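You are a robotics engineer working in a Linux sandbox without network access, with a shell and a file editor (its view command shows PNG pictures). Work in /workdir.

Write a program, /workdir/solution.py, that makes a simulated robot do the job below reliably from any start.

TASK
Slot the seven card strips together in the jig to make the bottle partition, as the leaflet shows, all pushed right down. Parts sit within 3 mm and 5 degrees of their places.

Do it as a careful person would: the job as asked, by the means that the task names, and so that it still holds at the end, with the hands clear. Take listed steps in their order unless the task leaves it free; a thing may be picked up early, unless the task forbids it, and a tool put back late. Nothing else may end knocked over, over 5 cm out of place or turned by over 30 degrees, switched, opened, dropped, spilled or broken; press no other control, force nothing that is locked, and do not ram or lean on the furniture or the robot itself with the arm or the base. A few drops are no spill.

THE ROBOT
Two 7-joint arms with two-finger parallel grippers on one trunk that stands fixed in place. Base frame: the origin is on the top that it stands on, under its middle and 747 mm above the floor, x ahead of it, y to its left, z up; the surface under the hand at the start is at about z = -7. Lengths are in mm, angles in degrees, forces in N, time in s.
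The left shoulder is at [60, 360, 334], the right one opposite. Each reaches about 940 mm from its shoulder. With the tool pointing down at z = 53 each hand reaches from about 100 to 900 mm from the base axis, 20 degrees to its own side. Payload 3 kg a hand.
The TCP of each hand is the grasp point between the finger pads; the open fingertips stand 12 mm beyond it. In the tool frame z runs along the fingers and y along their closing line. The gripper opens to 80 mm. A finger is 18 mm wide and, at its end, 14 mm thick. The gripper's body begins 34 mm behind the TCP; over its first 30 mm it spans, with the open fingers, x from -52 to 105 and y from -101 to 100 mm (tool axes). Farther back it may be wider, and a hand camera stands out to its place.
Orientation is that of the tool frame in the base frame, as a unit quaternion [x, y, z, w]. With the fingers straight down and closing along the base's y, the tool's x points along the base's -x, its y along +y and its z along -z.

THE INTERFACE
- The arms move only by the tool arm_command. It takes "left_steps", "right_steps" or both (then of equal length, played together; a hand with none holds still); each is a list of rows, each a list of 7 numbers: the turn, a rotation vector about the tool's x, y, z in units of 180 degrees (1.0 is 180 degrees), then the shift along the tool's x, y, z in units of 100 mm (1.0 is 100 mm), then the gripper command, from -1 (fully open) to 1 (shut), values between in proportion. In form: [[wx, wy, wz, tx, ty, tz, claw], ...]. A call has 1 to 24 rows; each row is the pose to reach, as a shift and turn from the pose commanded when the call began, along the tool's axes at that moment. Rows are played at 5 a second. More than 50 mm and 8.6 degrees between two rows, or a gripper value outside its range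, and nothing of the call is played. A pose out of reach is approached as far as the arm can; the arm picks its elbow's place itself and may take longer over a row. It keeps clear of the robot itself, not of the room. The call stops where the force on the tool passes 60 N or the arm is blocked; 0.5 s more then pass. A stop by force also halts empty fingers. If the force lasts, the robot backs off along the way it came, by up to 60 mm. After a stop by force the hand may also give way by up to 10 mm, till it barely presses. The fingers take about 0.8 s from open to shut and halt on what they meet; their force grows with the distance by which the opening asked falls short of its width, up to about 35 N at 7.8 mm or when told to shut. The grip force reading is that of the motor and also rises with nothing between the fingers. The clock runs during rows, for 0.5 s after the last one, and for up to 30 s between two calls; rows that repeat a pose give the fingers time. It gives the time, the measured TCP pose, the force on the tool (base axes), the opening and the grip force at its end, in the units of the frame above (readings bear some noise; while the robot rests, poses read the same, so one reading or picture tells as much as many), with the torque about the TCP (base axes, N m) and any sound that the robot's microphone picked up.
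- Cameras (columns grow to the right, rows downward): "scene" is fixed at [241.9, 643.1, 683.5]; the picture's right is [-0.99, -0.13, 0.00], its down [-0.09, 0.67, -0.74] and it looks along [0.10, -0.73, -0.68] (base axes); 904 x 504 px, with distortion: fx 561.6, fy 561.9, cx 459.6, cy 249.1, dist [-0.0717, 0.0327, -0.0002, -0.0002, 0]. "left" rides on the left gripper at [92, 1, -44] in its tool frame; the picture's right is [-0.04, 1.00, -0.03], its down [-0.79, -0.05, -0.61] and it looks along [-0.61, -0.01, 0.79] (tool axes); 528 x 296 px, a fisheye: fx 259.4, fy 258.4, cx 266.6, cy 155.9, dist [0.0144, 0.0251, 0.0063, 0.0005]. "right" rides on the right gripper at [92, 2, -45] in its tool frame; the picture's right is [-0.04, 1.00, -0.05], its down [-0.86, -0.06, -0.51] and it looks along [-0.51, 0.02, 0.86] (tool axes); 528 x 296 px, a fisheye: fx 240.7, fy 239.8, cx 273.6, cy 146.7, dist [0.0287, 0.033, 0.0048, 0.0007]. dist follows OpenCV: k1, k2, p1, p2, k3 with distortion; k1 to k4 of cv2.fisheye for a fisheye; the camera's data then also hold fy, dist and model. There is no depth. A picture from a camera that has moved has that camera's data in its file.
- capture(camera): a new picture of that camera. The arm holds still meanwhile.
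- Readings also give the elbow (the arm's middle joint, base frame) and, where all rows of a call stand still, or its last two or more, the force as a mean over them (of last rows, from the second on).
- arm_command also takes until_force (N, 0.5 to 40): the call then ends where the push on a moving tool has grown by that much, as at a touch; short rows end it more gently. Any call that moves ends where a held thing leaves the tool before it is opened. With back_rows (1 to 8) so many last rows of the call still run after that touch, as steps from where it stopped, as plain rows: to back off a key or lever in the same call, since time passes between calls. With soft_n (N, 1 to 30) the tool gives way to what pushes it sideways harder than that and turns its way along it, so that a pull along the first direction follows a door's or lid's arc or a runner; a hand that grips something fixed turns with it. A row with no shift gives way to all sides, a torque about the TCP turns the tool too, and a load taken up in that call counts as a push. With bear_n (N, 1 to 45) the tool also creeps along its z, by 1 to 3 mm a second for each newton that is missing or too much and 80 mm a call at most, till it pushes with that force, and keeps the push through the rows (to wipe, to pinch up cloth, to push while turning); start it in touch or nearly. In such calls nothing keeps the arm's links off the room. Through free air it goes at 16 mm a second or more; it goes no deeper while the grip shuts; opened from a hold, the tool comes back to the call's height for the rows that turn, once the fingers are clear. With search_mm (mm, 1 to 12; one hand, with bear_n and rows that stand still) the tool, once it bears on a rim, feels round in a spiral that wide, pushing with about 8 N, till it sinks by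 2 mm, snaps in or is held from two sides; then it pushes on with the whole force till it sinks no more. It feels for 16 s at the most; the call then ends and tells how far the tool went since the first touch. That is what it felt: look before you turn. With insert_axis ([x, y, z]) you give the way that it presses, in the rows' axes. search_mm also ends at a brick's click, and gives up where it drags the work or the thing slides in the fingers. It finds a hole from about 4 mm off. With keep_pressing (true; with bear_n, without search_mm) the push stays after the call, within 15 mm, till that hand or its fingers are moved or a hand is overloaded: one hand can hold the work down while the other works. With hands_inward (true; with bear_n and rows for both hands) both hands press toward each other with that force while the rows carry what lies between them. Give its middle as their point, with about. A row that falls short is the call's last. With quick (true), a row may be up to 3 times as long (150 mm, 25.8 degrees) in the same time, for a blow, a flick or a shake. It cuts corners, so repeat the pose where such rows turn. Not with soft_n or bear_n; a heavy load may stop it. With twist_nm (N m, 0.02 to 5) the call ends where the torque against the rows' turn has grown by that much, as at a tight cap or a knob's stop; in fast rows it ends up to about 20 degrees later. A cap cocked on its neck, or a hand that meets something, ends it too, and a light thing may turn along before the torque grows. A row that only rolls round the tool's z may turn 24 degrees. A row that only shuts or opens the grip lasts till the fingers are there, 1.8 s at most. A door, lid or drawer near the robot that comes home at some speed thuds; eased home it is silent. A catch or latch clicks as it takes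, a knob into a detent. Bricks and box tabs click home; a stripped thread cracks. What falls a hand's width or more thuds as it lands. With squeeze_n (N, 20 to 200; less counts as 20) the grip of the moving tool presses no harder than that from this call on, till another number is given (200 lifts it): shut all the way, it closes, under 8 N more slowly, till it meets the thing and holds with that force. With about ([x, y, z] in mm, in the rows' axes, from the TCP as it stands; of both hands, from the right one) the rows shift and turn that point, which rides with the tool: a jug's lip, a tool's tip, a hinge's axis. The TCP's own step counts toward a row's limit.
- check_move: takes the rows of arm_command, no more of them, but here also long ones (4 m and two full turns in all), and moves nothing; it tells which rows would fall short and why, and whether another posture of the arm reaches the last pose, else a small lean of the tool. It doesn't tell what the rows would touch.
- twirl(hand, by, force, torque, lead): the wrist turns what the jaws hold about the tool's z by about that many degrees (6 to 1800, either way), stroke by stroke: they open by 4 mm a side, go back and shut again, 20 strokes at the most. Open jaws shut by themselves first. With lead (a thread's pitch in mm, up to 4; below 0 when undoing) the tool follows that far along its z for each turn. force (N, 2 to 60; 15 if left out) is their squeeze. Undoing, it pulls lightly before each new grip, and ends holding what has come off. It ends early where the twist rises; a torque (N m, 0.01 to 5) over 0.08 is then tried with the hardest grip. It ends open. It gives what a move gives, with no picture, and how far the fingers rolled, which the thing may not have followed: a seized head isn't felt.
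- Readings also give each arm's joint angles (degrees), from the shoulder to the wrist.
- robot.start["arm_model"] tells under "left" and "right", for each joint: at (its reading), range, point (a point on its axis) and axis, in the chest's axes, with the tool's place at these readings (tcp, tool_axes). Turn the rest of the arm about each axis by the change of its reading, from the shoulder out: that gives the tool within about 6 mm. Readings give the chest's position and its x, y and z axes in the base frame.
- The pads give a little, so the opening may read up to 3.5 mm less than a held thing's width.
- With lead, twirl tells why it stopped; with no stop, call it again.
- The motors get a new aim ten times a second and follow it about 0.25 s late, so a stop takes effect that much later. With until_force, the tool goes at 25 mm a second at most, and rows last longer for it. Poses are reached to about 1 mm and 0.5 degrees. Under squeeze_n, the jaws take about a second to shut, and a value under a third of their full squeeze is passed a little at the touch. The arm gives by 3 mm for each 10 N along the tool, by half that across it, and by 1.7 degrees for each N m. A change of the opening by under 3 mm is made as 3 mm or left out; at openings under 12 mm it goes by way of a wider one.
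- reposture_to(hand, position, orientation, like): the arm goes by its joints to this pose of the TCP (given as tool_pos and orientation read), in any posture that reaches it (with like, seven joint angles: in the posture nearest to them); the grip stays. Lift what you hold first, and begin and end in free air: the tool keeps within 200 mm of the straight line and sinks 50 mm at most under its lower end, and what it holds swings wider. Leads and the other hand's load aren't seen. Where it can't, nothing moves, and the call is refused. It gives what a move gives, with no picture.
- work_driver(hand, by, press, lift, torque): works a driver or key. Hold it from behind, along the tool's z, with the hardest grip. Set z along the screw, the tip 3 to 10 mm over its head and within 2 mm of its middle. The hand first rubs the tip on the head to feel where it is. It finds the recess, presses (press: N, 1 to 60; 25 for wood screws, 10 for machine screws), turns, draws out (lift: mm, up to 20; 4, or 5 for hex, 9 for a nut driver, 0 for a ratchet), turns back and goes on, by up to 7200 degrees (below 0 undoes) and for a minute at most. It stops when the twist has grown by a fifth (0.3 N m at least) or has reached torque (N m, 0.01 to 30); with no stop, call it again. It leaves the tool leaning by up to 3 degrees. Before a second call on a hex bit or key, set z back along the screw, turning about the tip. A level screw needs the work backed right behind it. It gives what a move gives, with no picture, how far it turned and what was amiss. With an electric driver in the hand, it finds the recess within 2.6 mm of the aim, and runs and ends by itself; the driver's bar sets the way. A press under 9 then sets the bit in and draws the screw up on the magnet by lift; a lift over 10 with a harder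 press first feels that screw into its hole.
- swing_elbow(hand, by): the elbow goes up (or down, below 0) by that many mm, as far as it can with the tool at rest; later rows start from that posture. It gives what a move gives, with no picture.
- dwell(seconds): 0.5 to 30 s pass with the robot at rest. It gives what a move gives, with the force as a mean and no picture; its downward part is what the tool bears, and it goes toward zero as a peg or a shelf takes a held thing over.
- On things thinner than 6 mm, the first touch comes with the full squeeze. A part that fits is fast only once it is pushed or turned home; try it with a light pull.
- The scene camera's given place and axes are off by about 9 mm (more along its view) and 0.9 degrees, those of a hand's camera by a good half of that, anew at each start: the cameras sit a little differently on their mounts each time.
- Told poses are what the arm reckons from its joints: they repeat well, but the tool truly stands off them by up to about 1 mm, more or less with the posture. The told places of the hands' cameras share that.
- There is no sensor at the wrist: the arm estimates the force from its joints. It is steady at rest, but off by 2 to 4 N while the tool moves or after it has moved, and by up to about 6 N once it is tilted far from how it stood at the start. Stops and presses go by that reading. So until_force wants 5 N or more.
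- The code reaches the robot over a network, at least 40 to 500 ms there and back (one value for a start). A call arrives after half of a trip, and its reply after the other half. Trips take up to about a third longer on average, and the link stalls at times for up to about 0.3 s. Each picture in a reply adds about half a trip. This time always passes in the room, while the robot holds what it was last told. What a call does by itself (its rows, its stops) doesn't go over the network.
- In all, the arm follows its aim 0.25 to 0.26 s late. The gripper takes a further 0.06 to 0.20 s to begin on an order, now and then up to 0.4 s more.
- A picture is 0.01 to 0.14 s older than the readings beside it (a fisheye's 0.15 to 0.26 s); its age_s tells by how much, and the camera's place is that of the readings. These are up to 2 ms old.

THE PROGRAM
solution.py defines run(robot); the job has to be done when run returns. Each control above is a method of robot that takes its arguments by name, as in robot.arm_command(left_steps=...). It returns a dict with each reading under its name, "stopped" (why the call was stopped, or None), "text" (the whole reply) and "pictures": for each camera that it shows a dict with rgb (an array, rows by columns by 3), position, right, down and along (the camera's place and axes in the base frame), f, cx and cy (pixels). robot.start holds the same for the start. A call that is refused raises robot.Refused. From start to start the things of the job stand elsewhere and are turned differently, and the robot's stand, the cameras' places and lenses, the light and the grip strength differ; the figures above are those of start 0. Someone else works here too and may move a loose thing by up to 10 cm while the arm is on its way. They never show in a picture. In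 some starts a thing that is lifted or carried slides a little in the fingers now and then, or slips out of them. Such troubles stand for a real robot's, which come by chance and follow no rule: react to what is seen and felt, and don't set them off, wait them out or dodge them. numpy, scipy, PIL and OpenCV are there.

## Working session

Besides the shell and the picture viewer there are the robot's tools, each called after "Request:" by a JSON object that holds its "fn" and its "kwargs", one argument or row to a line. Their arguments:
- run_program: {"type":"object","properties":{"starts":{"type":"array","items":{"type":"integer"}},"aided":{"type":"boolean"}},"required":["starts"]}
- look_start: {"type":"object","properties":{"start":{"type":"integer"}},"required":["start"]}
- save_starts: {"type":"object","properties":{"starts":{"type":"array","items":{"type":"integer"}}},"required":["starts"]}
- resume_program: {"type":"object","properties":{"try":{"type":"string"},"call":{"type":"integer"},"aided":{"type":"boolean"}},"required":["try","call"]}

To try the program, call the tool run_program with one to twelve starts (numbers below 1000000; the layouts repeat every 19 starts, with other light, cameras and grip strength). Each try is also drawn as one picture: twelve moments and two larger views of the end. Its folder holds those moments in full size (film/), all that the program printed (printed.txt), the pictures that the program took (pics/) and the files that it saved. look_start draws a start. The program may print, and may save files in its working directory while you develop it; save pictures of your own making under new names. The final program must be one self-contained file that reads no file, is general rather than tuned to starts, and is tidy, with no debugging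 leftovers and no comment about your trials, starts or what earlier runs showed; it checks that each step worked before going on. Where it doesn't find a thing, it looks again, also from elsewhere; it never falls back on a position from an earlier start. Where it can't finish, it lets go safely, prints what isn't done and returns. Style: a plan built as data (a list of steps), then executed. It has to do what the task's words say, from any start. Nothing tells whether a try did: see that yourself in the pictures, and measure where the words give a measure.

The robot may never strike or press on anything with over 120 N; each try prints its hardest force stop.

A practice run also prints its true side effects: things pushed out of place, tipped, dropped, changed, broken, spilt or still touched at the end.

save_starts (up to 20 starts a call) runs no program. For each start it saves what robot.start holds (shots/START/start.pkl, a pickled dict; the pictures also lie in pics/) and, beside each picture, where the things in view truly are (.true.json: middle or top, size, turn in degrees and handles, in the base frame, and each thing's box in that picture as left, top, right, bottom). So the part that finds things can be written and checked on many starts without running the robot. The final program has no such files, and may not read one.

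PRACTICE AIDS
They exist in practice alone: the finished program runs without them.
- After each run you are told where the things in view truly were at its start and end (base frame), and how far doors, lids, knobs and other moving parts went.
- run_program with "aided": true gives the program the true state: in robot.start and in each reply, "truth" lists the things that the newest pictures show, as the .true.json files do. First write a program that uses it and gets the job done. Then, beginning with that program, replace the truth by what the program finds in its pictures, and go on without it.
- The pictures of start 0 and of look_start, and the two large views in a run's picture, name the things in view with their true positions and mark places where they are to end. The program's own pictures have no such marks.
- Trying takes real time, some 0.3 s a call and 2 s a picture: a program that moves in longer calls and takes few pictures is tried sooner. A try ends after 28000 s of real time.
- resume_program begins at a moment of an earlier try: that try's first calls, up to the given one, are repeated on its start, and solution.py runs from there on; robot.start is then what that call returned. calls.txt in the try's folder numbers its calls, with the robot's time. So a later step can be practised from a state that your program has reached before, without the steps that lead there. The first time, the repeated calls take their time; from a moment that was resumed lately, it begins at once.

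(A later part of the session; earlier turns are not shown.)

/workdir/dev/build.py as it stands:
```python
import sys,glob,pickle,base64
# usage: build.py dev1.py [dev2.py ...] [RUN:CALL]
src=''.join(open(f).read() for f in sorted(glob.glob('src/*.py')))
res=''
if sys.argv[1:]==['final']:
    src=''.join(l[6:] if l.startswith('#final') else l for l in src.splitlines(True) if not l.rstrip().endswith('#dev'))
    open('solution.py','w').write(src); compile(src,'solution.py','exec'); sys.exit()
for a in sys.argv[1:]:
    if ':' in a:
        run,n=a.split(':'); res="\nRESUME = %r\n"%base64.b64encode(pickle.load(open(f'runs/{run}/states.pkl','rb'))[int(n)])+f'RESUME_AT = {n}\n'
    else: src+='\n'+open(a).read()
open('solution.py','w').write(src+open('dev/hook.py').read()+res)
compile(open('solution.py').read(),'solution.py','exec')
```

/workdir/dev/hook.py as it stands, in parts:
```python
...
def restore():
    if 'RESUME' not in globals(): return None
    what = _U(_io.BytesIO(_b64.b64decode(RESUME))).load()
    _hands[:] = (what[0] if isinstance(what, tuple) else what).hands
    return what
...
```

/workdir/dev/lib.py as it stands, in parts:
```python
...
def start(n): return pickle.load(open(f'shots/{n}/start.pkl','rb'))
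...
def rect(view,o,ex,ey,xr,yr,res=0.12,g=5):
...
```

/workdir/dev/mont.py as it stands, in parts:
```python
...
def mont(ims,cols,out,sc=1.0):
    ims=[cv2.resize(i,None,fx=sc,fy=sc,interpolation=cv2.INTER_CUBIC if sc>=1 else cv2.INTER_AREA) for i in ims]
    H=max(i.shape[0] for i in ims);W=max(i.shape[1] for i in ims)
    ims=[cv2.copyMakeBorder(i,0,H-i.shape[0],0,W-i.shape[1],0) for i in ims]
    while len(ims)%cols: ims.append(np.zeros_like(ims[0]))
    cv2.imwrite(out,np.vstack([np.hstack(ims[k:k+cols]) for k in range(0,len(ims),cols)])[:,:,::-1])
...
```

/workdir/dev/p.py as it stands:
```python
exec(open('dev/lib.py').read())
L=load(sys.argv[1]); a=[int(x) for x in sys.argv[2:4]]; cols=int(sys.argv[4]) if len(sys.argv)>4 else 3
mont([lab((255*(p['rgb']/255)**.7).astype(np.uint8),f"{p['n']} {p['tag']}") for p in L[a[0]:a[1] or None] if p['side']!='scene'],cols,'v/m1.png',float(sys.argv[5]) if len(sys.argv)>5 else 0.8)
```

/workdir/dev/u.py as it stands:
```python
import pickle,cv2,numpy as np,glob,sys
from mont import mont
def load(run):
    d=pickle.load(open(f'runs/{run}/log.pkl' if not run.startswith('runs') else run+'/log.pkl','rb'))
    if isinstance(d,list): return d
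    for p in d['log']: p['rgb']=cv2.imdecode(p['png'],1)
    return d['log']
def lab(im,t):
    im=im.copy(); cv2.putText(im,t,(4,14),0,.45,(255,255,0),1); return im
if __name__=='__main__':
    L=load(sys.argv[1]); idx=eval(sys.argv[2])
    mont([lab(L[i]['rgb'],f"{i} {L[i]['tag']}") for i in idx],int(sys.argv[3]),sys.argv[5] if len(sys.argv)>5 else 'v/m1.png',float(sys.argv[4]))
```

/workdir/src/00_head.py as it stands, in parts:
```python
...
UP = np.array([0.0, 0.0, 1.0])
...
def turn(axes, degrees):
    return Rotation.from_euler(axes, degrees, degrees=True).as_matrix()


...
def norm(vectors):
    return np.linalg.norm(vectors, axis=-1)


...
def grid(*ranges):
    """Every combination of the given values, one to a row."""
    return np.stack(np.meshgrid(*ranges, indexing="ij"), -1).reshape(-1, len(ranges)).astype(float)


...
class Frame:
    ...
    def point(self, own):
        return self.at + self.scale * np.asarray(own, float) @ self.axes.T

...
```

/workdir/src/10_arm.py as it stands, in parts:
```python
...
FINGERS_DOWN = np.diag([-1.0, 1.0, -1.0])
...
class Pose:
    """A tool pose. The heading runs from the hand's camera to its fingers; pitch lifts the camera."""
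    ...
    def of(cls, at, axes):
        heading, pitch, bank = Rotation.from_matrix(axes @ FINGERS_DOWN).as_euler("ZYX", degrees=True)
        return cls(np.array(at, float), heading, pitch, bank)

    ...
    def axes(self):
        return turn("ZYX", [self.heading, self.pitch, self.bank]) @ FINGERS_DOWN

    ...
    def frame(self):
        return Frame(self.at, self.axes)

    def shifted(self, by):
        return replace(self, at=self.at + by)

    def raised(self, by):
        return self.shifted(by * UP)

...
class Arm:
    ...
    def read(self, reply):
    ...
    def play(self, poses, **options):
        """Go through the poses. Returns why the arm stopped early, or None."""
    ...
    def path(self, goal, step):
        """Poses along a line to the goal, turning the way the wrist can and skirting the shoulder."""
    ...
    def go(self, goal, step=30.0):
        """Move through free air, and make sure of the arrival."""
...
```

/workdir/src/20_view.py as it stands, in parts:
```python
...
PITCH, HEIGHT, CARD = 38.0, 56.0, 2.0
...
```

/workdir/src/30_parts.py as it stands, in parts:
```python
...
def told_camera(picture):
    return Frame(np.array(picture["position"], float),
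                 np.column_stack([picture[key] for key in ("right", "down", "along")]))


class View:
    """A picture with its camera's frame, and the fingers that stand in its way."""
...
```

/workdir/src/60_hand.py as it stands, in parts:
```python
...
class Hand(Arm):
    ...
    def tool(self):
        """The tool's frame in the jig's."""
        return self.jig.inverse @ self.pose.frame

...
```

View /workdir/v/m1.png

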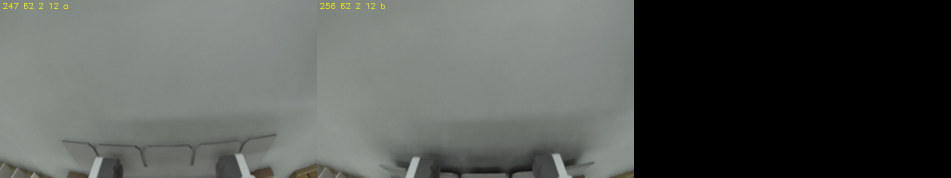

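```bash
cd /workdir && tail -5 runs/043_start17/trace.txt; cat > dev/x8.py <<'EOF'
def run(robot):
    job,b=restore(); hand=job.busy_hand; J=hand.jig; s=J.scale
    ex=J.axes[:,0]; R=HEIGHT*s
    foot=b.frame.point([-9.0,0,12])+ex*R-0.3*UP
    for head,pre,pitch,dz in ((40,1.5,3,-1.5),(40,1.5,3,0.5),(10,1.5,3,-1.5),(10,1.5,3,0.5),(40,1.5,12,-1.5),(40,1.5,12,0.5),(90,1.5,3,-1.5),(90,1.5,3,0.5)):
        A=J.axes@turn('y',pitch)@turn('z',head)@FINGERS_DOWN
        toe=max(grid((-9,9),(-14,14),12),key=lambda c:(A@c)@ex)
        def pose(t,r):
            t=np.radians(t); return Pose.of(foot-ex*r*np.cos(t)+UP*r*np.sin(t)-A@toe,A)
        hand.opening=0; hand.go(pose(0,R+12).raised(6),10); hand.go(pose(0.5,R+12),3); hand.play(hand.path(pose(0.5,R),2)); hand.play([pose(0.5,R+1.5),pose(0,R+1.5).raised(dz)])
        hand.play([pose(0,R).raised(dz),pose(0,R-pre).raised(dz)]); print(head,pre,pitch,dz,hand.tool.point(toe)[[0,2]],hand.force[[0,2]],end=' ')
        t0=0
        for t in (5,10,15,20,27,35,45):
            r=hand.play([pose(k,R-pre) for k in np.linspace(t0,t,4)[1:]]); t0=t; print(r or '',t,'%.0f'%norm(hand.force-[0.5,0,-1.5]),end=',')
        print()
        robot.tag=f'{head} {pitch} {dz}'; robot.capture(camera=hand.side)
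        hand.go(hand.aim.shifted(-ex*25),3)
    hand.go(hand.aim.raised(60),15)
EOF
python3 dev/build.py dev/x8.py 034_start17:239
```

```text
253 t389 arm r [-132.2 1.4 3.3] h0.1 p12.3 b0.1 F[-7.4 -0.8 3.9] g62.1   
254 t391 arm r [-131.2 1.0 12.6] h0.0 p12.4 b-0.1 F[-8.8 1.3 -0.3] g62.1   
255 t394 arm r [-132.3 0.7 12.5] h0.1 p0.8 b-0.4 F[-34.7 2.0 8.0] g62.1   
256 capture right #1 62 2 12 b
257 t395 arm r [-133.2 0.6 11.1] h-0.0 p0.4 b-0.4 F[0.9 1.3 -0.4] g62.1  STOP  the force on the tool passed its limit  ['stops so far: 1, the hardest at 60 N']
```

Request:
{"fn": "resume_program", "kwargs": {
  "try": "034_start17",
  "call": 239
}}

```text
start 17: the program ran to its end; ended at 522 s after 114 calls; force stops 0; side effects: part short was dropped, not set down; picture: runs/044_start17/film.png
truly, at the start (base frame, mm): 
truly, at the end (base frame, mm): long strip middle [306.0, 179.0, 27.0], turned 9.0 degrees; long strip middle [244.0, -64.0, -5.0], turned -81.0 degrees; long strip middle [376.0, -42.0, 40.0], turned -81.0 degrees; short strip middle [368.0, -207.0, 27.0], turned 9.0 degrees; short strip middle [372.0, -236.0, 27.0], turned 9.0 degrees; leaflet middle [527.0, 567.0, 132.0], turned -81.0 degrees; orange swatch middle [343.0, 451.0, 13.0], turned -87.0 degrees; purple swatch middle [197.0, 279.0, 13.0], turned -95.0 degrees; blue swatch middle [338.0, 370.0, 13.0], turned -83.0 degrees; leaflet middle [617.0, -22.0, 132.0], turned -82.0 degrees; title cover middle [140.0, 594.0, 14.0], turned -81.0 degrees; red swatch middle [195.0, 426.0, 13.0], turned -81.0 degrees; green swatch middle [371.0, 300.0, 13.0], turned -81.0 degrees; cream swatch middle [186.0, 348.0, 13.0], turned -81.0 degrees
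40 1.5 3 -1.5 [-135.01  -11.26] [-3.4  2.1]  5 0, 10 1, 15 1, 20 0, 27 2, 35 1, 45 1,
40 1.5 3 0.5 [-135.03  -11.08] [-3.1 -0.4]  5 1, 10 1, 15 2, 20 1, 27 2, 35 1, 45 1,
10 1.5 3 -1.5 [-135.52  -11.38] [-4.   5.1]  5 4, 10 3, 15 4, 20 6, 27 5, 35 5, 45 6,
10 1.5 3 0.5 [-135.14  -10.96] [-3.2  0.3]  5 4, 10 1, 15 0, 20 1, 27 1, 35 1, 45 2,
40 1.5 12 -1.5 [-134.48  -11.48] [-2.1  3.4]  5 1, 10 1, 15 1, 20 2, 27 2, 35 1, 45 1,
40 1.5 12 0.5 [-134.52   -9.99] [-1.7  2.1]  5 1, 10 1, 15 1, 20 2, 27 1, 35 1, 45 2,
90 1.5 3 -1.5 [-134.8   -11.44] [-5.6  7. ]  5 1, 10 2, 15 2, 20 1, 27 1, 35 1, 45 1,
90 1.5 3 0.5 [-134.76  -11.36] [-4.2 -0.3]  5 1, 10 1, 15 0, 20 2, 27 1, 35 1, 45 1,
real 112 cpu 0
```

```bash
cd /workdir && python3 dev/p.py $(ls runs | tail -1) 0 0 4 0.5
```

```text
(no output)
```

View /workdir/v/m1.png

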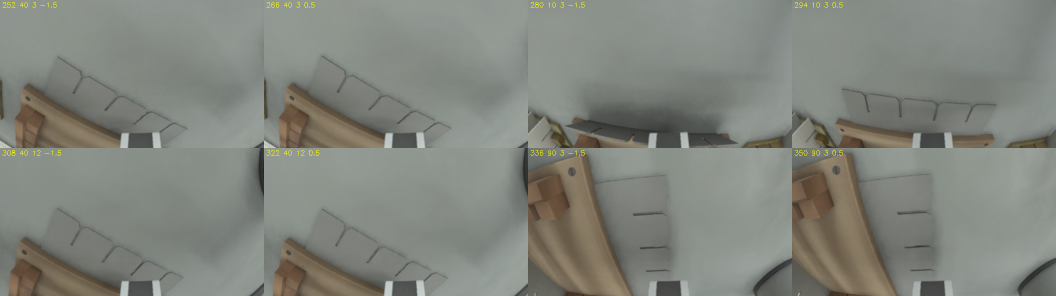

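```bash
cd /workdir && cat > dev/x8.py <<'EOF'
def run(robot):
    job,b=restore(); hand=job.busy_hand; J=hand.jig; s=J.scale
    ex=J.axes[:,0]; R=HEIGHT*s
    foot=b.frame.point([-9.0,0,12])+ex*R-0.3*UP
    for head,pitch,ctl in itertools.product((10,30,75),(3,8),(0,1)):
        A=J.axes@turn('y',pitch)@turn('z',head)@FINGERS_DOWN
        toe=max(grid((-9,9),(-13.5,13.5),12),key=lambda c:(A@c)@ex); dz=-1.5
        def way(t): return ex*np.cos(np.radians(t))-UP*np.sin(np.radians(t))
        def pose(t,r): return Pose.of(foot-r*way(t)-A@toe,A)
        hand.opening=0; hand.go(pose(0,R+12).raised(6),10); hand.go(pose(0.5,R+12),3); hand.play(hand.path(pose(0.5,R),2)); hand.play([pose(0.5,R+1.0),pose(0,R+0.5).raised(dz)])
        hand.play([pose(0,R-1).raised(dz)]*4,bear_n=8,insert_axis=list(map(float,A.T@ex))); print(head,pitch,ctl,hand.tool.point(toe)[[0,2]],hand.force[[0,2]],end=' ')
        t0=0
        for t in (8,20,32,45):
            o=dict(bear_n=7,insert_axis=list(map(float,A.T@way((t+t0)/2)))) if ctl else {}
            r=hand.play([pose(k,R-1) for k in np.linspace(t0,t,6)[1:]],**o); t0=t; print(r or '',t,'%.0f'%-(hand.force@way(t)),end=',')
            if -(hand.force@way(t))<1.5: break
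        print()
        robot.tag=f'{head} {pitch} {ctl}'; robot.capture(camera=hand.side)
        hand.go(hand.pose.shifted(-ex*25),3)
    hand.go(hand.aim.raised(60),15)
EOF
python3 dev/build.py dev/x8.py 034_start17:239
```

```text
(no output)
```

Request:
{"fn": "resume_program", "kwargs": {
  "try": "034_start17",
  "call": 239
}}

```text
start 17: the program ran to its end; ended at 517 s after 102 calls; force stops 0; side effects: part short was dropped, not set down; picture: runs/045_start17/film.png
truly, at the start (base frame, mm): 
truly, at the end (base frame, mm): long strip middle [306.0, 179.0, 27.0], turned 9.0 degrees; long strip middle [356.0, -65.0, 18.0], turned -77.0 degrees; long strip middle [381.0, -41.0, 41.0], turned -78.0 degrees; short strip middle [368.0, -207.0, 27.0], turned 9.0 degrees; leaflet middle [527.0, 567.0, 132.0], turned -81.0 degrees; purple swatch middle [197.0, 279.0, 13.0], turned -95.0 degrees; orange swatch middle [343.0, 451.0, 13.0], turned -87.0 degrees; blue swatch middle [338.0, 370.0, 13.0], turned -83.0 degrees; title cover middle [140.0, 594.0, 14.0], turned -81.0 degrees; leaflet middle [617.0, -22.0, 132.0], turned -82.0 degrees; red swatch middle [195.0, 426.0, 13.0], turned -81.0 degrees; green swatch middle [371.0, 300.0, 13.0], turned -81.0 degrees; cream swatch middle [186.0, 348.0, 13.0], turned -81.0 degrees
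10 3 0 [-135.12  -11.12] [-8.4  4.8]  8 6, 20 5, 32 6, 45 -2,
10 3 1 [-132.59  -11.26] [-3.1  4.9]  8 2, 20 0,
10 8 0 [-130.16  -11.13] [-3.6  2.8]  8 -0,
10 8 1 [-132.3   -11.41] [-4.7  4.7]  8 1,
30 3 0 [-130.24  -11.31] [-7.7  7.6]  8 -0,
30 3 1 [-128.03  -11.13] [-0.6  3.2]  8 -2,
30 8 0 [-132.38  -11.53] [-4.5  6.2]  8 0,
30 8 1 [-128.21  -11.37] [-2.8  3.5]  8 -1,
75 3 0 [-131.03  -11.39] [-6.9  8.6]  8 -1,
75 3 1 [-128.22  -11.5 ] [-2.2  3.6]  8 -1,
75 8 0 [-129.99  -11.16] [-0.5  3.7]  8 -0,
75 8 1 [-134.08  -11.37] [-4.6  9.1]  8 -0,
real 101 cpu 0
```

```bash
cd /workdir && python3 - <<'EOF'
exec(open('dev/lib.py').read())
ims=[]
for n in range(19):
    p=start(n)['pictures']['scene']; v=View(p,told_camera(p))
    ims.append(lab(rect(v,np.array([0,0,-6.]),[0,-1,0],[1,0,0],(-450,750),(-260,500),4.0,100),str(n)))
mont(ims,4,'v/m1.png',1)
EOF
```

```text
(no output)
```

View /workdir/v/m1.png

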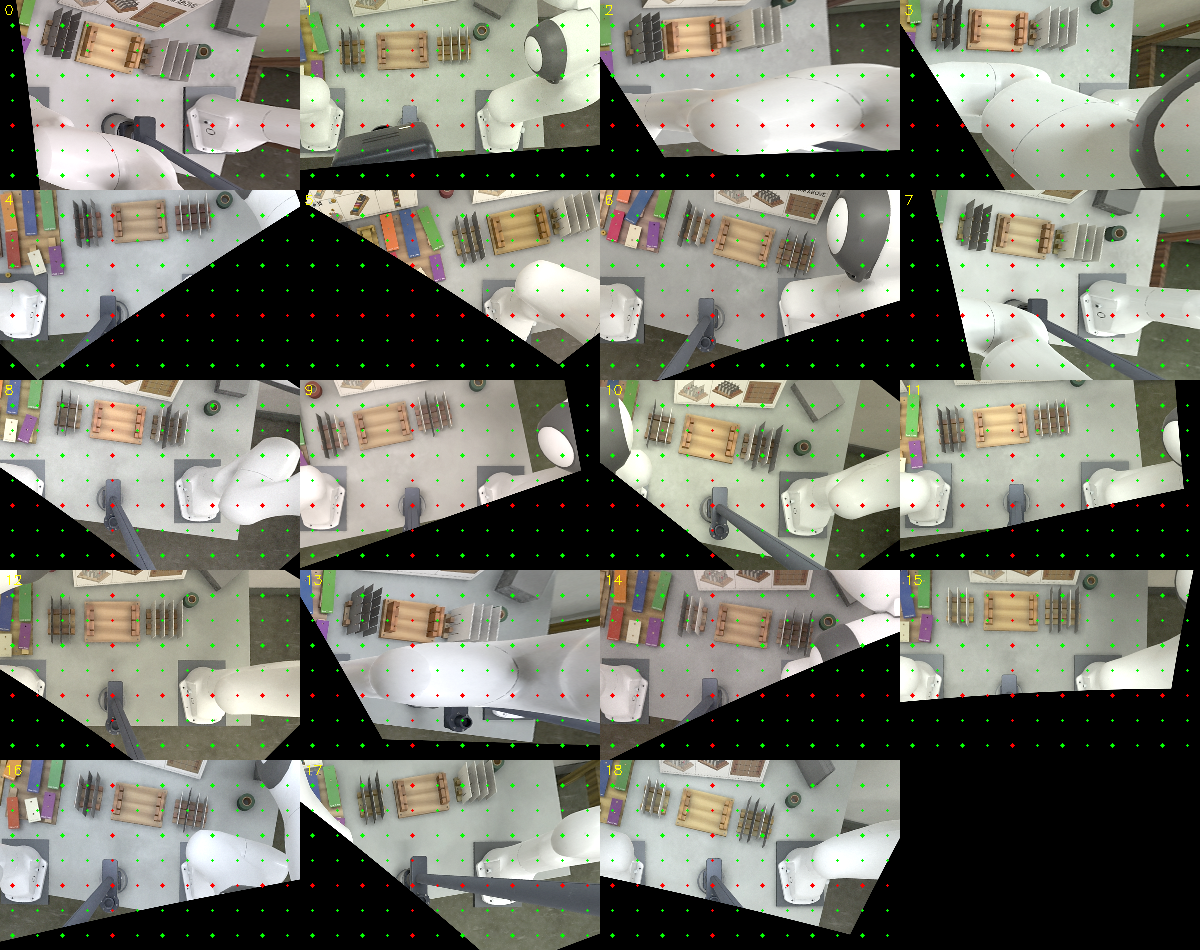

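View /workdir/start0/pics/000_scene.png

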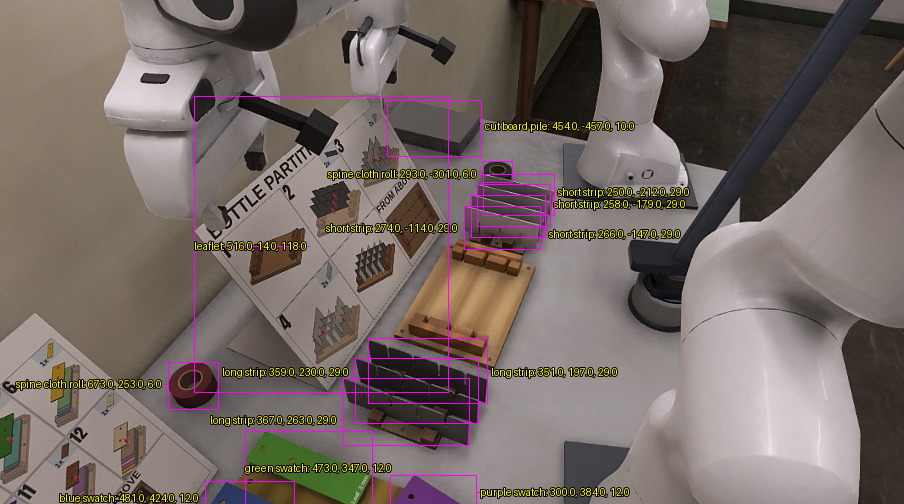

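```bash
cd /workdir && cat > dev/x8.py <<'EOF'
def run(robot):
    job,b=restore(); hand=job.busy_hand; J=hand.jig; s=J.scale
    ex=J.axes[:,0]; ey=J.axes[:,1]; R=HEIGHT*s
    foot=b.frame.point([-9.0,0,12])+ex*R-0.3*UP
    def way(t): return ex*np.cos(np.radians(t))-UP*np.sin(np.radians(t))
    def pose(t,r,pitch,yaw,bank=0,side=-1,drop=0):
        A=J.axes@turn('y',pitch)@turn('z',yaw)@turn('x',bank)@FINGERS_DOWN
        return Pose.of(foot+ey*side*36-r*way(t)-A@[-9,side*36,12-drop],A)
    for yaw,p0,ctl in [(10,3,0),(10,3,1),(6,3,1),(10,6,1),(15,3,1),(6,6,0),(15,6,0),(10,10,1)]:
        dz=-1.5
        hand.opening=45; hand.go(pose(0,R+14,p0,0).raised(6),10); hand.go(pose(0.5,R+14,p0,0),3); hand.play(hand.path(pose(0.5,R,p0,0),2)+hand.path(pose(0.5,R+1,p0,yaw/2),20)[-1:]+[pose(0.5,R+1.0,p0,yaw),pose(0,R+0.5,p0,yaw).raised(dz)])
        hand.play([pose(0,R-1,p0,yaw).raised(dz)]*4,bear_n=8,insert_axis=list(map(float,hand.aim.axes.T@ex))); print(yaw,p0,ctl,hand.force[[0,2]],end=' ')
        t0=0; pitch=lambda t: np.interp(t,[10,50],[p0,20])
        for t in (10,22,36,50):
            o=dict(bear_n=7,insert_axis=list(map(float,hand.aim.axes.T@way((t+t0)/2)))) if ctl else {}
            r=hand.play([pose(k,R-1,pitch(k),yaw) for k in np.linspace(t0,t,6)[1:]],**o); t0=t; print(r or '',t,'%.0f'%-(hand.force@way(t)),end=',')
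            if -(hand.force@way(t))<1.5: break
        else:
            hand.play([pose(50,R-1,20,yaw,-k) for k in (2,4,6,8)]); print(' bank %.0f'%-(hand.force@way(50)),end='')
            hand.play([pose(50,R-1,20,yaw*k,-8) for k in (.6,.3,0)]+[pose(50,R+1,20,0,-8)]); print(' over %.0f'%-(hand.force@way(50)),end='')
            hand.play(hand.path(pose(50,R+1,20,0,0,drop=10),2)); hand.play(hand.path(pose(50,R+1,-12,0,0,drop=10),2))
            hand.play(hand.path(hand.aim.shifted(ex*15),2)); print(' push',hand.force,end='')
        print()
        robot.tag=f'{yaw} {p0} {ctl}'; robot.capture(camera=hand.side)
        hand.go(hand.pose.shifted(-ex*35),3)
    hand.go(hand.aim.raised(60),15)
EOF
python3 dev/build.py dev/x8.py 034_start17:239
```

```text
(no output)
```

Request:
{"fn": "resume_program", "kwargs": {
  "try": "034_start17",
  "call": 239
}}

```text
start 17: the program ran to its end; ended at 510 s after 83 calls; force stops 0; side effects: part short was dropped, not set down; picture: runs/046_start17/film.png
truly, at the start (base frame, mm): 
truly, at the end (base frame, mm): 
10 3 0 [-6.9  5. ]  10 5, 22 -1,
10 3 1 [-7.2  4.5]  10 5, 22 7, 36 8, 50 6, bank 7 over 1 push [-0.1  0.7  0.5]
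6 3 1 [-9.6  8.6]  10 -1,
10 6 1 [-6.1  4.5]  10 9, 22 6, 36 6, 50 7, bank 6 over 1 push [-0.3 -0.2 -0.8]
15 3 1 [-1.7  8.8]  10 -0,
6 6 0 [-4.3 10.2]  10 -1,
15 6 0 [-8.7  9.2]  10 0,
10 10 1 [-7.5  5.3]  10 8, 22 6, 36 6, 50 6, bank 8 over -1 push [-0.1 -1.5  0.2]
real 133 cpu 0
```

```bash
cd /workdir && python3 dev/p.py $(ls runs | tail -1) 0 0 4 0.5
```

```text
(no output)
```

View /workdir/v/m1.png

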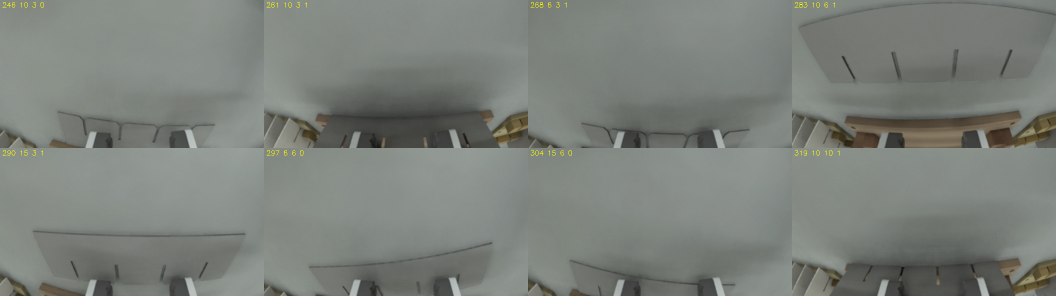

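```bash
cd /workdir && cat > dev/x8.py <<'EOF'
def run(robot):
    job,b=restore(); hand=job.busy_hand; J=hand.jig; s=J.scale
    ex=J.axes[:,0]; ey=J.axes[:,1]; R=HEIGHT*s
    foot=b.frame.point([-9.0,0,12])+ex*R-0.3*UP
    def way(t): return ex*np.cos(np.radians(t))-UP*np.sin(np.radians(t))
    def pose(t,r,pitch,yaw,bank=0,side=-1,drop=0):
        A=J.axes@turn('y',pitch)@turn('z',yaw)@turn('x',bank)@FINGERS_DOWN
        return Pose.of(foot+ey*side*36-r*way(t)-A@[-9,side*36,12-drop],A)
    for yaw,p0,y1 in [(10,5,2),(10,5,2),(10,8,2),(10,8,2),(7,5,2),(15,5,2),(10,5,1.5),(10,5,3),(7,8,3),(15,8,1.5)]:
        dz=-1.5
        hand.opening=45; hand.go(pose(0,R+25,p0,0).raised(6),10); hand.go(pose(0.5,R+25,p0,0),3); hand.play(hand.path(pose(0.5,R,p0,0),3)+[pose(0.5,R+1,p0,yaw/2),pose(0.5,R+1.0,p0,yaw),pose(0,R+0.5,p0,yaw).raised(dz)])
        hand.play([pose(0,R-1,p0,yaw).raised(dz)]*4,bear_n=8,insert_axis=list(map(float,hand.aim.axes.T@ex))); print(yaw,p0,y1,hand.force[[0,2]],end=' ')
        t0=0; pitch=lambda t: np.interp(t,[10,50],[p0,20])
        for t in (10,22,36,50):
            o=dict(bear_n=7,insert_axis=list(map(float,hand.aim.axes.T@way((t+t0)/2))))
            r=hand.play([pose(k,R-1,pitch(k),yaw) for k in np.linspace(t0,t,6)[1:]],**o); t0=t; print(r or '',t,'%.0f'%-(hand.force@way(t)),end=',')
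            if -(hand.force@way(t))<1.5: break
        else:
            hand.play([pose(50,R-1,20,yaw+(y1-yaw)*k,-14*k) for k in np.linspace(0,1,8)],bear_n=6,insert_axis=list(map(float,hand.aim.axes.T@way(50)))); print(' bank %.0f'%-(hand.force@way(50)),end='')
            hand.play([pose(50,R+k,20,y1,-14) for k in (0,1,1.5)]); print(' over %.0f'%-(hand.force@way(50)),end='')
            hand.play(hand.path(pose(48,R+2.5,-12,0,0,drop=12),2))
            hand.play(hand.path(hand.aim.shifted(ex*15),2)); print(' push',hand.force,end='')
        print()
        robot.tag=f'{yaw} {p0} {y1}'; robot.capture(camera=hand.side)
        if t==50: hand.play(hand.path(pose(45,R+2.5,0,0,drop=14),3)+[pose(k,R+2.5,0,0,drop=14) for k in (40,35,30,25,20,17)])
        hand.go(hand.pose.shifted(-ex*15),2)
    hand.go(hand.aim.raised(60),15)
EOF
python3 dev/build.py dev/x8.py 034_start17:239
```

```text
(no output)
```

Request:
{"fn": "resume_program", "kwargs": {
  "try": "034_start17",
  "call": 239
}}

```text
start 17: the program ran to its end; ended at 504 s after 81 calls; force stops 0; side effects: part short was dropped, not set down; picture: runs/047_start17/film.png
truly, at the start (base frame, mm): 
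truly, at the end (base frame, mm): long strip middle [306.0, 179.0, 27.0], turned 9.0 degrees; long strip middle [377.0, -46.0, 41.0], turned -80.0 degrees; long strip middle [379.0, -42.0, 40.0], turned -80.0 degrees; short strip middle [368.0, -207.0, 27.0], turned 9.0 degrees; short strip middle [372.0, -236.0, 27.0], turned 9.0 degrees; short strip middle [377.0, -267.0, 27.0], turned 9.0 degrees; short strip middle [382.0, -298.0, 27.0], turned 9.0 degrees; leaflet middle [527.0, 567.0, 132.0], turned -81.0 degrees; purple swatch middle [197.0, 279.0, 13.0], turned -95.0 degrees; orange swatch middle [343.0, 451.0, 13.0], turned -87.0 degrees; blue swatch middle [338.0, 370.0, 13.0], turned -83.0 degrees; leaflet middle [617.0, -22.0, 132.0], turned -82.0 degrees; green swatch middle [371.0, 300.0, 13.0], turned -81.0 degrees; title cover middle [140.0, 594.0, 14.0], turned -81.0 degrees; red swatch middle [195.0, 426.0, 13.0], turned -81.0 degrees; cream swatch middle [186.0, 348.0, 13.0], turned -81.0 degrees
10 5 2 [-6.6  5.5]  10 7, 22 6, 36 6, 50 7, bank 4 over 0 push [-0.2 -0.2 -1.2]
10 5 2 [-1.9  3.8]  10 1,
10 8 2 [-6.1  5.3]  10 1,
10 8 2 [-3.3  4.4]  10 2, 22 -1,
7 5 2 [-1.5  3.4]  10 1,
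15 5 2 [-0.2  1.3]  10 -1,
10 5 1.5 [-3.5  4.1]  10 -0,
10 5 3 [-0.3  4. ]  10 -0,
7 8 3 [-3.2  3.8]  10 -0,
15 8 1.5 [-3.6  4.5]  10 -0,
real 96 cpu 0
```

```bash
cd /workdir && python3 dev/p.py $(ls runs | tail -1) 0 0 5 0.45
```

```text
(no output)
```

View /workdir/v/m1.png

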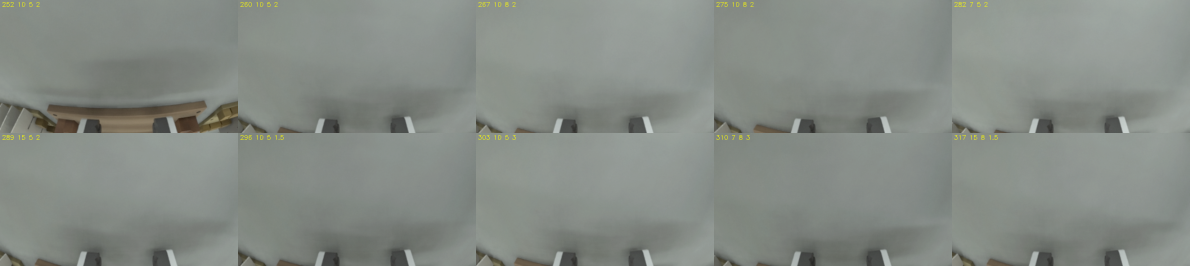

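```bash
cd /workdir && cat > dev/x8.py <<'EOF'
def run(robot):
    job,b=restore(); hand=job.busy_hand; J=hand.jig; s=J.scale
    ex=J.axes[:,0]; ey=J.axes[:,1]; R=HEIGHT*s
    foot=b.frame.point([-9.0,0,12])+ex*R-0.3*UP
    def way(t): return ex*np.cos(np.radians(t))-UP*np.sin(np.radians(t))
    def pose(t,r,pitch,yaw,bank=0):
        A=J.axes@turn('z',yaw)@turn('y',pitch)@turn('x',bank)@FINGERS_DOWN
        return Pose.of(foot-r*way(t)-A@[-9,-13.5,12],A)
    def arc(t0,t):
        r=hand.play([pose(k,R-1,np.interp(k,[10,60],[p0,12]),yaw,np.interp(k,[10,60],[0,8])) for k in np.linspace(t0,t,6)[1:]],bear_n=7,insert_axis=list(map(float,hand.aim.axes.T@way((t+t0)/2))))
        print(r or '',t,'%.0f'%-(hand.force@way(t)),end=','); return -(hand.force@way(t))>1.5
    for yaw,p0 in [(12,-2),(12,-2),(20,-2),(12,-1.5),(12,-3),(20,-1.5),(30,-2),(8,-2)]:
        dz=-0.8
        hand.opening=0; hand.go(pose(0,R+25,0,0).raised(6),10); hand.go(pose(0.5,R+25,0,0),3); hand.play(hand.path(pose(0.5,R,0,0),3)+[pose(1,R+1,p0,yaw*k) for k in (.25,.5,.75,1)]+[pose(0,R+0.5,p0,yaw).raised(dz)])
        hand.play([pose(0,R-1,p0,yaw).raised(dz)]*4,bear_n=8,insert_axis=list(map(float,hand.aim.axes.T@ex))); print(yaw,p0,hand.force[[0,2]],end=' ')
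        ts=[0,10,22,36,50,65,80,88,70,55,40,25,10,2]
        ok=all(arc(*t) for t in zip(ts,ts[1:]))
        print()
        robot.tag=f'{yaw} {p0}'; robot.capture(camera=hand.side)
        hand.go(hand.pose.shifted(-ex*10).raised(2),2)
    hand.go(hand.aim.raised(60),15)
EOF
python3 dev/build.py dev/x8.py 034_start17:239
```

```text
(no output)
```

Request:
{"fn": "resume_program", "kwargs": {
  "try": "034_start17",
  "call": 239
}}

```text
start 17: the program ran to its end; ended at 467 s after 60 calls; force stops 1, the hardest at 60 N; side effects: part short was dropped, not set down; picture: runs/048_start17/film.png
truly, at the start (base frame, mm): 
truly, at the end (base frame, mm): long strip middle [306.0, 179.0, 27.0], turned 9.0 degrees; long strip middle [245.0, -72.0, -5.0], turned -81.0 degrees; long strip middle [376.0, -42.0, 40.0], turned -81.0 degrees; short strip middle [368.0, -207.0, 27.0], turned 9.0 degrees; short strip middle [372.0, -236.0, 27.0], turned 9.0 degrees; short strip middle [377.0, -267.0, 27.0], turned 9.0 degrees; short strip middle [382.0, -298.0, 27.0], turned 9.0 degrees; leaflet middle [527.0, 567.0, 132.0], turned -81.0 degrees; purple swatch middle [197.0, 279.0, 13.0], turned -95.0 degrees; orange swatch middle [343.0, 451.0, 13.0], turned -87.0 degrees; green swatch middle [371.0, 300.0, 13.0], turned -81.0 degrees; blue swatch middle [338.0, 370.0, 13.0], turned -83.0 degrees; leaflet middle [617.0, -22.0, 132.0], turned -82.0 degrees; cream swatch middle [186.0, 348.0, 13.0], turned -81.0 degrees; title cover middle [140.0, 594.0, 14.0], turned -81.0 degrees; red swatch middle [195.0, 426.0, 13.0], turned -81.0 degrees
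12 -2 [-1.5  6.7]  10 0,
12 -2 [-8.5  4.5]  10 -1,
20 -2 [-8.4  6.1]  10 7, 22 -0,
12 -1.5 [-7.6  5. ]  10 6, 22 -0,
12 -3 [-6.6  7.2]  10 -0,
20 -1.5 [ 1.1 -0.6]  10 0,
30 -2 [-8.7  5. ]  10 -1,
8 -2 [-6.9  4. ]  10 -2,
real 76 cpu 0
```

```bash
cd /workdir && python3 dev/p.py $(ls runs | tail -1) 0 0 4 0.45
```

```text
(no output)
```

View /workdir/v/m1.png

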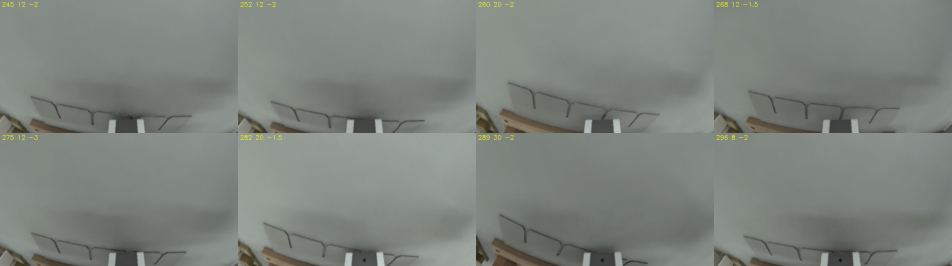

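```bash
cd /workdir && cat > dev/x8.py <<'EOF'
def run(robot):
    job,b=restore(); hand=job.busy_hand; J=hand.jig; s=J.scale
    ex=J.axes[:,0]; ey=J.axes[:,1]; R=HEIGHT*s
    foot=b.frame.point([-9.0,0,12])+ex*R-0.3*UP
    def way(t): return ex*np.cos(np.radians(t))-UP*np.sin(np.radians(t))
    def pose(t,r,pitch,yaw,bank=0,side=-1,drop=0):
        A=J.axes@turn('y',pitch)@turn('z',yaw)@turn('x',bank)@FINGERS_DOWN
        return Pose.of(foot+ey*side*36-r*way(t)-A@[-9,side*36,12-drop],A)
    def bear(P,t,n=7):
        r=hand.play(P,bear_n=n,insert_axis=list(map(float,hand.aim.axes.T@way(t)))); print(r or '',t,'%.0f'%-(hand.force@way(t)),end=',')
    p0=12; D=11
    for mode in 'abababab':
        dz=-1.0
        hand.opening=45; hand.go(pose(0,R+25,p0,0).raised(6),10); hand.go(pose(0.5,R+25,p0,0),3); hand.play(hand.path(pose(0.5,R+0.5,p0,0),3)+[pose(0.5,R+1.5,p0,4),pose(0,R+1,p0,4).raised(dz)])
        print(mode,end=' '); bear([pose(0,R-0.5,p0,4).raised(dz)]*4,0)
        bear([pose(k,R-1,p0,4,-8.7*k/13) for k in (1,3,5,7,9,11,13)],6)
        if -(hand.force@way(10))>2:
            bear([pose(13,R-1,p0,k,-8.7) for k in (2.5,1,0)]+[pose(13,R-1,p0,-k,-8.7,1,D) for k in (0,1,2.5,5)],13)
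            if mode=='a':
                t0=13
                for t in (24,37,50):
                    bear([pose(k,R-1,np.interp(k,[30,50],[p0,20]),np.interp(k,[13,20],[-5,-12]),np.interp(k,[13,24],[-8.7,0]),1,D) for k in np.linspace(t0,t,6)[1:]],(t+t0)/2,6); t0=t
                hand.play([pose(50,R+k,20,-12,0,1,D) for k in (0,1)])
            else:
                bear([pose(k,R-1,np.interp(k,[13,22],[p0,5]),np.interp(k,[13,20],[-5,-12]),np.interp(k,[13,22],[-8.7,0]),1,D) for k in (15,17,19,21,22)],18,6)
                hand.play([pose(k,R+np.interp(k,[22,50],[0,1]),np.interp(k,[30,50],[5,20]),-12,0,1,D) for k in np.linspace(22,50,10)]); print(' slack %.0f'%-(hand.force@way(50)),end='')
            hand.play([pose(50,R+1+k,20-32*k,-12,0,1,D) for k in np.linspace(0,1,7)])
            hand.play(hand.path(hand.aim.shifted(ex*15),2)); print(' push',hand.force,end='')
            up=True
        else: up=False
        print()
        robot.tag=mode; robot.capture(camera=hand.side)
        if up: hand.play(hand.path(pose(45,R+2.5,0,0,drop=14),3)+[pose(k,R+2.5,0,0,drop=14) for k in (40,35,30,25,20,17)])
        hand.go(hand.pose.shifted(-ex*15).raised(1),2)
    hand.go(hand.aim.raised(60),15)
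EOF
python3 dev/build.py dev/x8.py 034_start17:239
```

```text
(no output)
```

Request:
{"fn": "resume_program", "kwargs": {
  "try": "034_start17",
  "call": 239
}}

```text
start 17: the program ran to its end; ended at 470 s after 59 calls; force stops 0; side effects: part long is still touched; part short was dropped, not set down; picture: runs/049_start17/film.png
truly, at the start (base frame, mm): 
truly, at the end (base frame, mm): 
a  0 7, 6 9, 13 5, 18.5 8, 30.5 7, 43.5 7, push [ 0.1  0.4 -0.9]
b  0 0, 6 1,
a  0 1, 6 -0,
b  0 7, 6 11, 13 8, 18 6, slack 2 push [ 0.1  0.9 -0.7]
a  0 0, 6 -0,
b  0 1, 6 2,
Traceback (most recent call last):
  File "solution.py", line 1321, in run
    _run(spy)
    ~~~~^^^^^
  File "solution.py", line 1260, in run
    hand.go(hand.pose.shifted(-ex*15).raised(1),2)
    ~~~~~~~^^^^^^^^^^^^^^^^^^^^^^^^^^^^^^^^^^^^^^^
  File "solution.py", line 239, in go
    raise Trouble(f"the {self.side} arm does not reach {goal.at.round()}")
<run_path>.Trouble: the right arm does not reach [214. -67.  15.]

real 92 cpu 0
```

```bash
cd /workdir && python3 dev/p.py $(ls runs | tail -1) 0 0 4 0.45
```

```text
(no output)
```

View /workdir/v/m1.png

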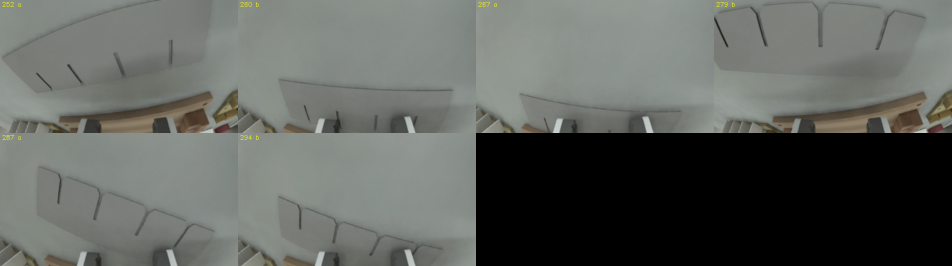

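```bash
cd /workdir && sed -n '4,13p;31,40p' runs/049_start17/trace.txt | cut -c1-110; echo; sed -n '11,21p;33,43p' runs/046_start17/trace.txt | cut -c1-90
```

```text
243 t376 arm r [-133.8 0.4 3.5] h3.8 p12.3 b0.5 F[-7.1 1.4 5.2] g44.9 bear_=7 inser=[-0.975808514629581, -0.06
244 t378 arm r [-133.5 0.9 8.8] h3.5 p12.4 b-7.7 F[-8.7 0.6 -0.9] g44.9 bear_=7 inser=[-0.9921215438808161, -0
245 t380 arm r [-134.1 2.5 9.1] h-4.5 p12.0 b-9.8 F[-4.9 -1.8 0.7] g44.9 bear_=7 inser=[-0.997460007976096, -0
246 t382 arm r [-135.7 3.7 14.0] h-11.6 p11.8 b-2.7 F[-8.3 0.3 0.5] g44.9 bear_=6 inser=[-0.9898698992514807, 
247 t384 arm r [-129.1 4.2 26.3] h-11.7 p14.4 b-3.0 F[-6.5 1.5 1.8] g45.1 bear_=6 inser=[-0.9277386550461523, 
248 t385 arm r [-119.9 4.0 36.2] h-11.9 p19.5 b-3.6 F[-5.1 -0.1 4.9] g44.9 bear_=6 inser=[-0.8581639883568175,
249 t386 arm r [-120.3 4.3 36.9] h-12.3 p19.5 b-3.9 F[-1.9 0.4 2.1] g44.9   
250 t389 arm r [-122.5 3.7 28.5] h-12.6 p-11.5 b2.4 F[1.4 -0.7 -1.1] g45.1   
251 t391 arm r [-107.1 4.1 27.8] h-12.4 p-11.4 b2.3 F[0.2 0.4 -0.9] g45.1   
252 capture right #0 a
270 t423 arm r [-157.2 1.3 3.3] h-0.2 p12.1 b-0.1 F[1.7 -0.1 -0.6] g45.1   
271 t425 arm r [-135.6 0.0 3.4] h4.2 p12.1 b0.4 F[-1.2 -1.2 2.3] g45.1   
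272 t427 arm r [-133.9 0.4 3.6] h4.0 p12.2 b0.6 F[-7.4 1.2 5.6] g44.9 bear_=7 inser=[-0.9756271624437346, -0.0
273 t429 arm r [-133.9 1.3 8.7] h3.7 p12.3 b-7.7 F[-11.1 -1.2 -1.0] g45.1 bear_=7 inser=[-0.9921215438808161, 
274 t431 arm r [-134.1 2.6 9.1] h-4.3 p12.1 b-9.5 F[-7.2 -0.5 2.5] g44.9 bear_=7 inser=[-0.997460007976096, -0
275 t433 arm r [-137.1 3.6 10.1] h-11.3 p5.1 b-1.1 F[-5.9 1.6 0.0] g44.9 bear_=6 inser=[-0.9908142633768265, 0
276 t436 arm r [-119.7 4.1 36.7] h-12.0 p19.7 b-3.8 F[-2.1 -1.2 0.3] g44.9   
277 t438 arm r [-122.1 3.8 27.2] h-12.3 p-11.6 b2.4 F[1.8 -0.5 -1.6] g45.1   
278 t440 arm r [-107.0 4.1 27.6] h-12.2 p-11.7 b2.3 F[0.2 0.9 -0.7] g45.1   
279 capture right #3 b

250 t389 arm r [-140.2 -1.1 2.2] h9.9 p3.0 b0.3 F[1.4 0.8 1.2] g45.1   
251 t390 arm r [-139.3 -1.1 2.3] h9.7 p3.3 b0.2 F[-7.3 -0.4 4.5] g44.9 bear_=8 inser=[-0.9
252 t392 arm r [-138.0 -1.0 10.7] h9.4 p3.4 b0.4 F[-5.4 -1.4 -2.8] g45.1 bear_=7 inser=[-0
253 t393 arm r [-133.8 -1.5 22.4] h9.9 p8.2 b1.2 F[-6.8 -0.6 0.7] g44.9 bear_=7 inser=[-0.
254 t395 arm r [-125.5 -0.7 35.2] h9.9 p14.2 b2.4 F[-6.3 0.2 4.4] g45.1 bear_=7 inser=[-0.
255 t397 arm r [-114.7 -0.7 45.6] h10.2 p19.7 b3.2 F[-4.5 -0.6 4.4] g45.1 bear_=7 inser=[-
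256 t398 arm r [-115.6 0.3 41.0] h10.0 p20.1 b-4.6 F[-3.4 -0.5 5.9] g45.1   
257 t400 arm r [-111.0 2.7 38.9] h0.0 p19.8 b-7.9 F[-0.8 -0.5 0.6] g44.9   
258 t401 arm r [-113.5 2.1 36.4] h0.0 p20.1 b0.2 F[-3.3 1.7 3.1] g45.1   
259 t403 arm r [-114.6 1.6 30.5] h0.2 p-11.5 b0.1 F[1.3 0.4 -0.9] g45.1   
260 t405 arm r [-99.7 1.6 30.2] h0.2 p-11.6 b-0.0 F[0.0 0.7 0.5] g45.1   
272 t426 arm r [-139.4 -0.1 2.8] h10.0 p5.8 b0.9 F[-0.7 -0.3 4.2] g45.1   
273 t427 arm r [-138.0 -0.7 2.9] h9.5 p6.1 b0.6 F[-6.1 0.8 4.5] g44.9 bear_=8 inser=[-0.97
274 t429 arm r [-137.7 -1.0 11.4] h9.4 p6.2 b0.9 F[-9.2 -1.8 -1.3] g45.1 bear_=7 inser=[-0
275 t431 arm r [-133.2 -0.6 22.8] h9.8 p10.5 b1.7 F[-6.6 -1.0 0.8] g45.1 bear_=7 inser=[-0
276 t432 arm r [-125.5 -0.7 35.4] h10.3 p15.1 b2.5 F[-5.2 0.8 3.4] g44.9 bear_=7 inser=[-0
277 t434 arm r [-114.3 -0.7 45.6] h10.4 p20.0 b3.2 F[-5.4 -0.6 4.9] g45.1 bear_=7 inser=[-
278 t435 arm r [-116.2 0.3 40.6] h10.2 p19.7 b-4.5 F[-3.4 -0.9 5.0] g45.1   
279 t437 arm r [-110.3 3.0 39.4] h0.2 p20.1 b-8.3 F[-1.5 -0.8 -0.6] g45.1   
280 t438 arm r [-115.9 1.6 35.1] h-0.2 p20.0 b0.1 F[0.7 -0.0 1.7] g45.1   
281 t440 arm r [-116.6 1.9 30.4] h-0.4 p-11.6 b0.3 F[1.2 -1.6 -1.3] g45.1   
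282 t442 arm r [-101.9 1.9 29.5] h-0.3 p-11.8 b0.1 F[-0.3 -0.2 -0.8] g45.1   
```

```bash
cd /workdir && python3 - <<'EOF'
s=open('dev/x8.py').read()
a=s.index("            if mode=='a':"); b=s.index("            up=True")
s=s[:a]+'''            t0=13
            for t in (24,38,52):
                bear([pose(k,R-1,np.interp(k,[30,52],[p0,22]),np.interp(k,[13,20],[-5,-12]),np.interp(k,[13,24],[-8.7,0]),1,D) for k in np.linspace(t0,t,6)[1:]],(t+t0)/2,6); t0=t
            hand.play([pose(52,R+k,22,-12,0,1,D) for k in (0,1,1.5,2,2.5)]); print(' slack',hand.force,end=''); robot.capture(camera=hand.side)
            hand.play([pose(52,R+2.5,22-37*k,-12,0,1,D).shifted(-ex*3*k) for k in np.linspace(0,1,14)]); robot.capture(camera=hand.side)
            hand.play(hand.path(hand.aim.shifted(ex*15),1)); print(' push',hand.force,end='')
'''+s[b:]
s=s.replace("'abababab'","'abcd'")
open('dev/x8.py','w').write(s)
EOF
python3 dev/build.py dev/x8.py 034_start17:239
```

```text
(no output)
```

Request:
{"fn": "resume_program", "kwargs": {
  "try": "034_start17",
  "call": 239
}}

```text
start 17: the program ran to its end; ended at 457 s after 50 calls; force stops 0; side effects: part short was dropped, not set down; picture: runs/050_start17/film.png
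truly, at the start (base frame, mm): 
truly, at the end (base frame, mm): long strip middle [306.0, 179.0, 27.0], turned 9.0 degrees; long strip middle [198.0, -83.0, -5.0], turned -68.0 degrees; long strip middle [376.0, -42.0, 40.0], turned -81.0 degrees; short strip middle [368.0, -207.0, 27.0], turned 9.0 degrees; short strip middle [372.0, -236.0, 27.0], turned 9.0 degrees; short strip middle [377.0, -267.0, 27.0], turned 9.0 degrees; short strip middle [382.0, -298.0, 27.0], turned 9.0 degrees; leaflet middle [527.0, 567.0, 132.0], turned -81.0 degrees; purple swatch middle [197.0, 279.0, 13.0], turned -95.0 degrees; orange swatch middle [343.0, 451.0, 13.0], turned -87.0 degrees; blue swatch middle [338.0, 370.0, 13.0], turned -83.0 degrees; green swatch middle [371.0, 300.0, 13.0], turned -81.0 degrees; leaflet middle [617.0, -22.0, 132.0], turned -82.0 degrees; title cover middle [140.0, 594.0, 14.0], turned -81.0 degrees; red swatch middle [195.0, 426.0, 13.0], turned -81.0 degrees; cream swatch middle [186.0, 348.0, 13.0], turned -81.0 degrees
a  0 7, 6 9, 13 5, 18.5 8, 31.0 7, 45.0 6, slack [ 0.3 -0.3 -0.6] push [-0.6 -1.  -0.7]
b  0 2, 6 0,
c  0 6, 6 1,
d  0 6, 6 10, 13 6, 18.5 7, 31.0 8, 45.0 5, slack [-2.   0.6  0.2] push [-0.2 -0.2 -1.3]
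real 75 cpu 0
```

```bash
cd /workdir && python3 dev/p.py $(ls runs | tail -1) 0 0 3 0.45
```

```text
(no output)
```

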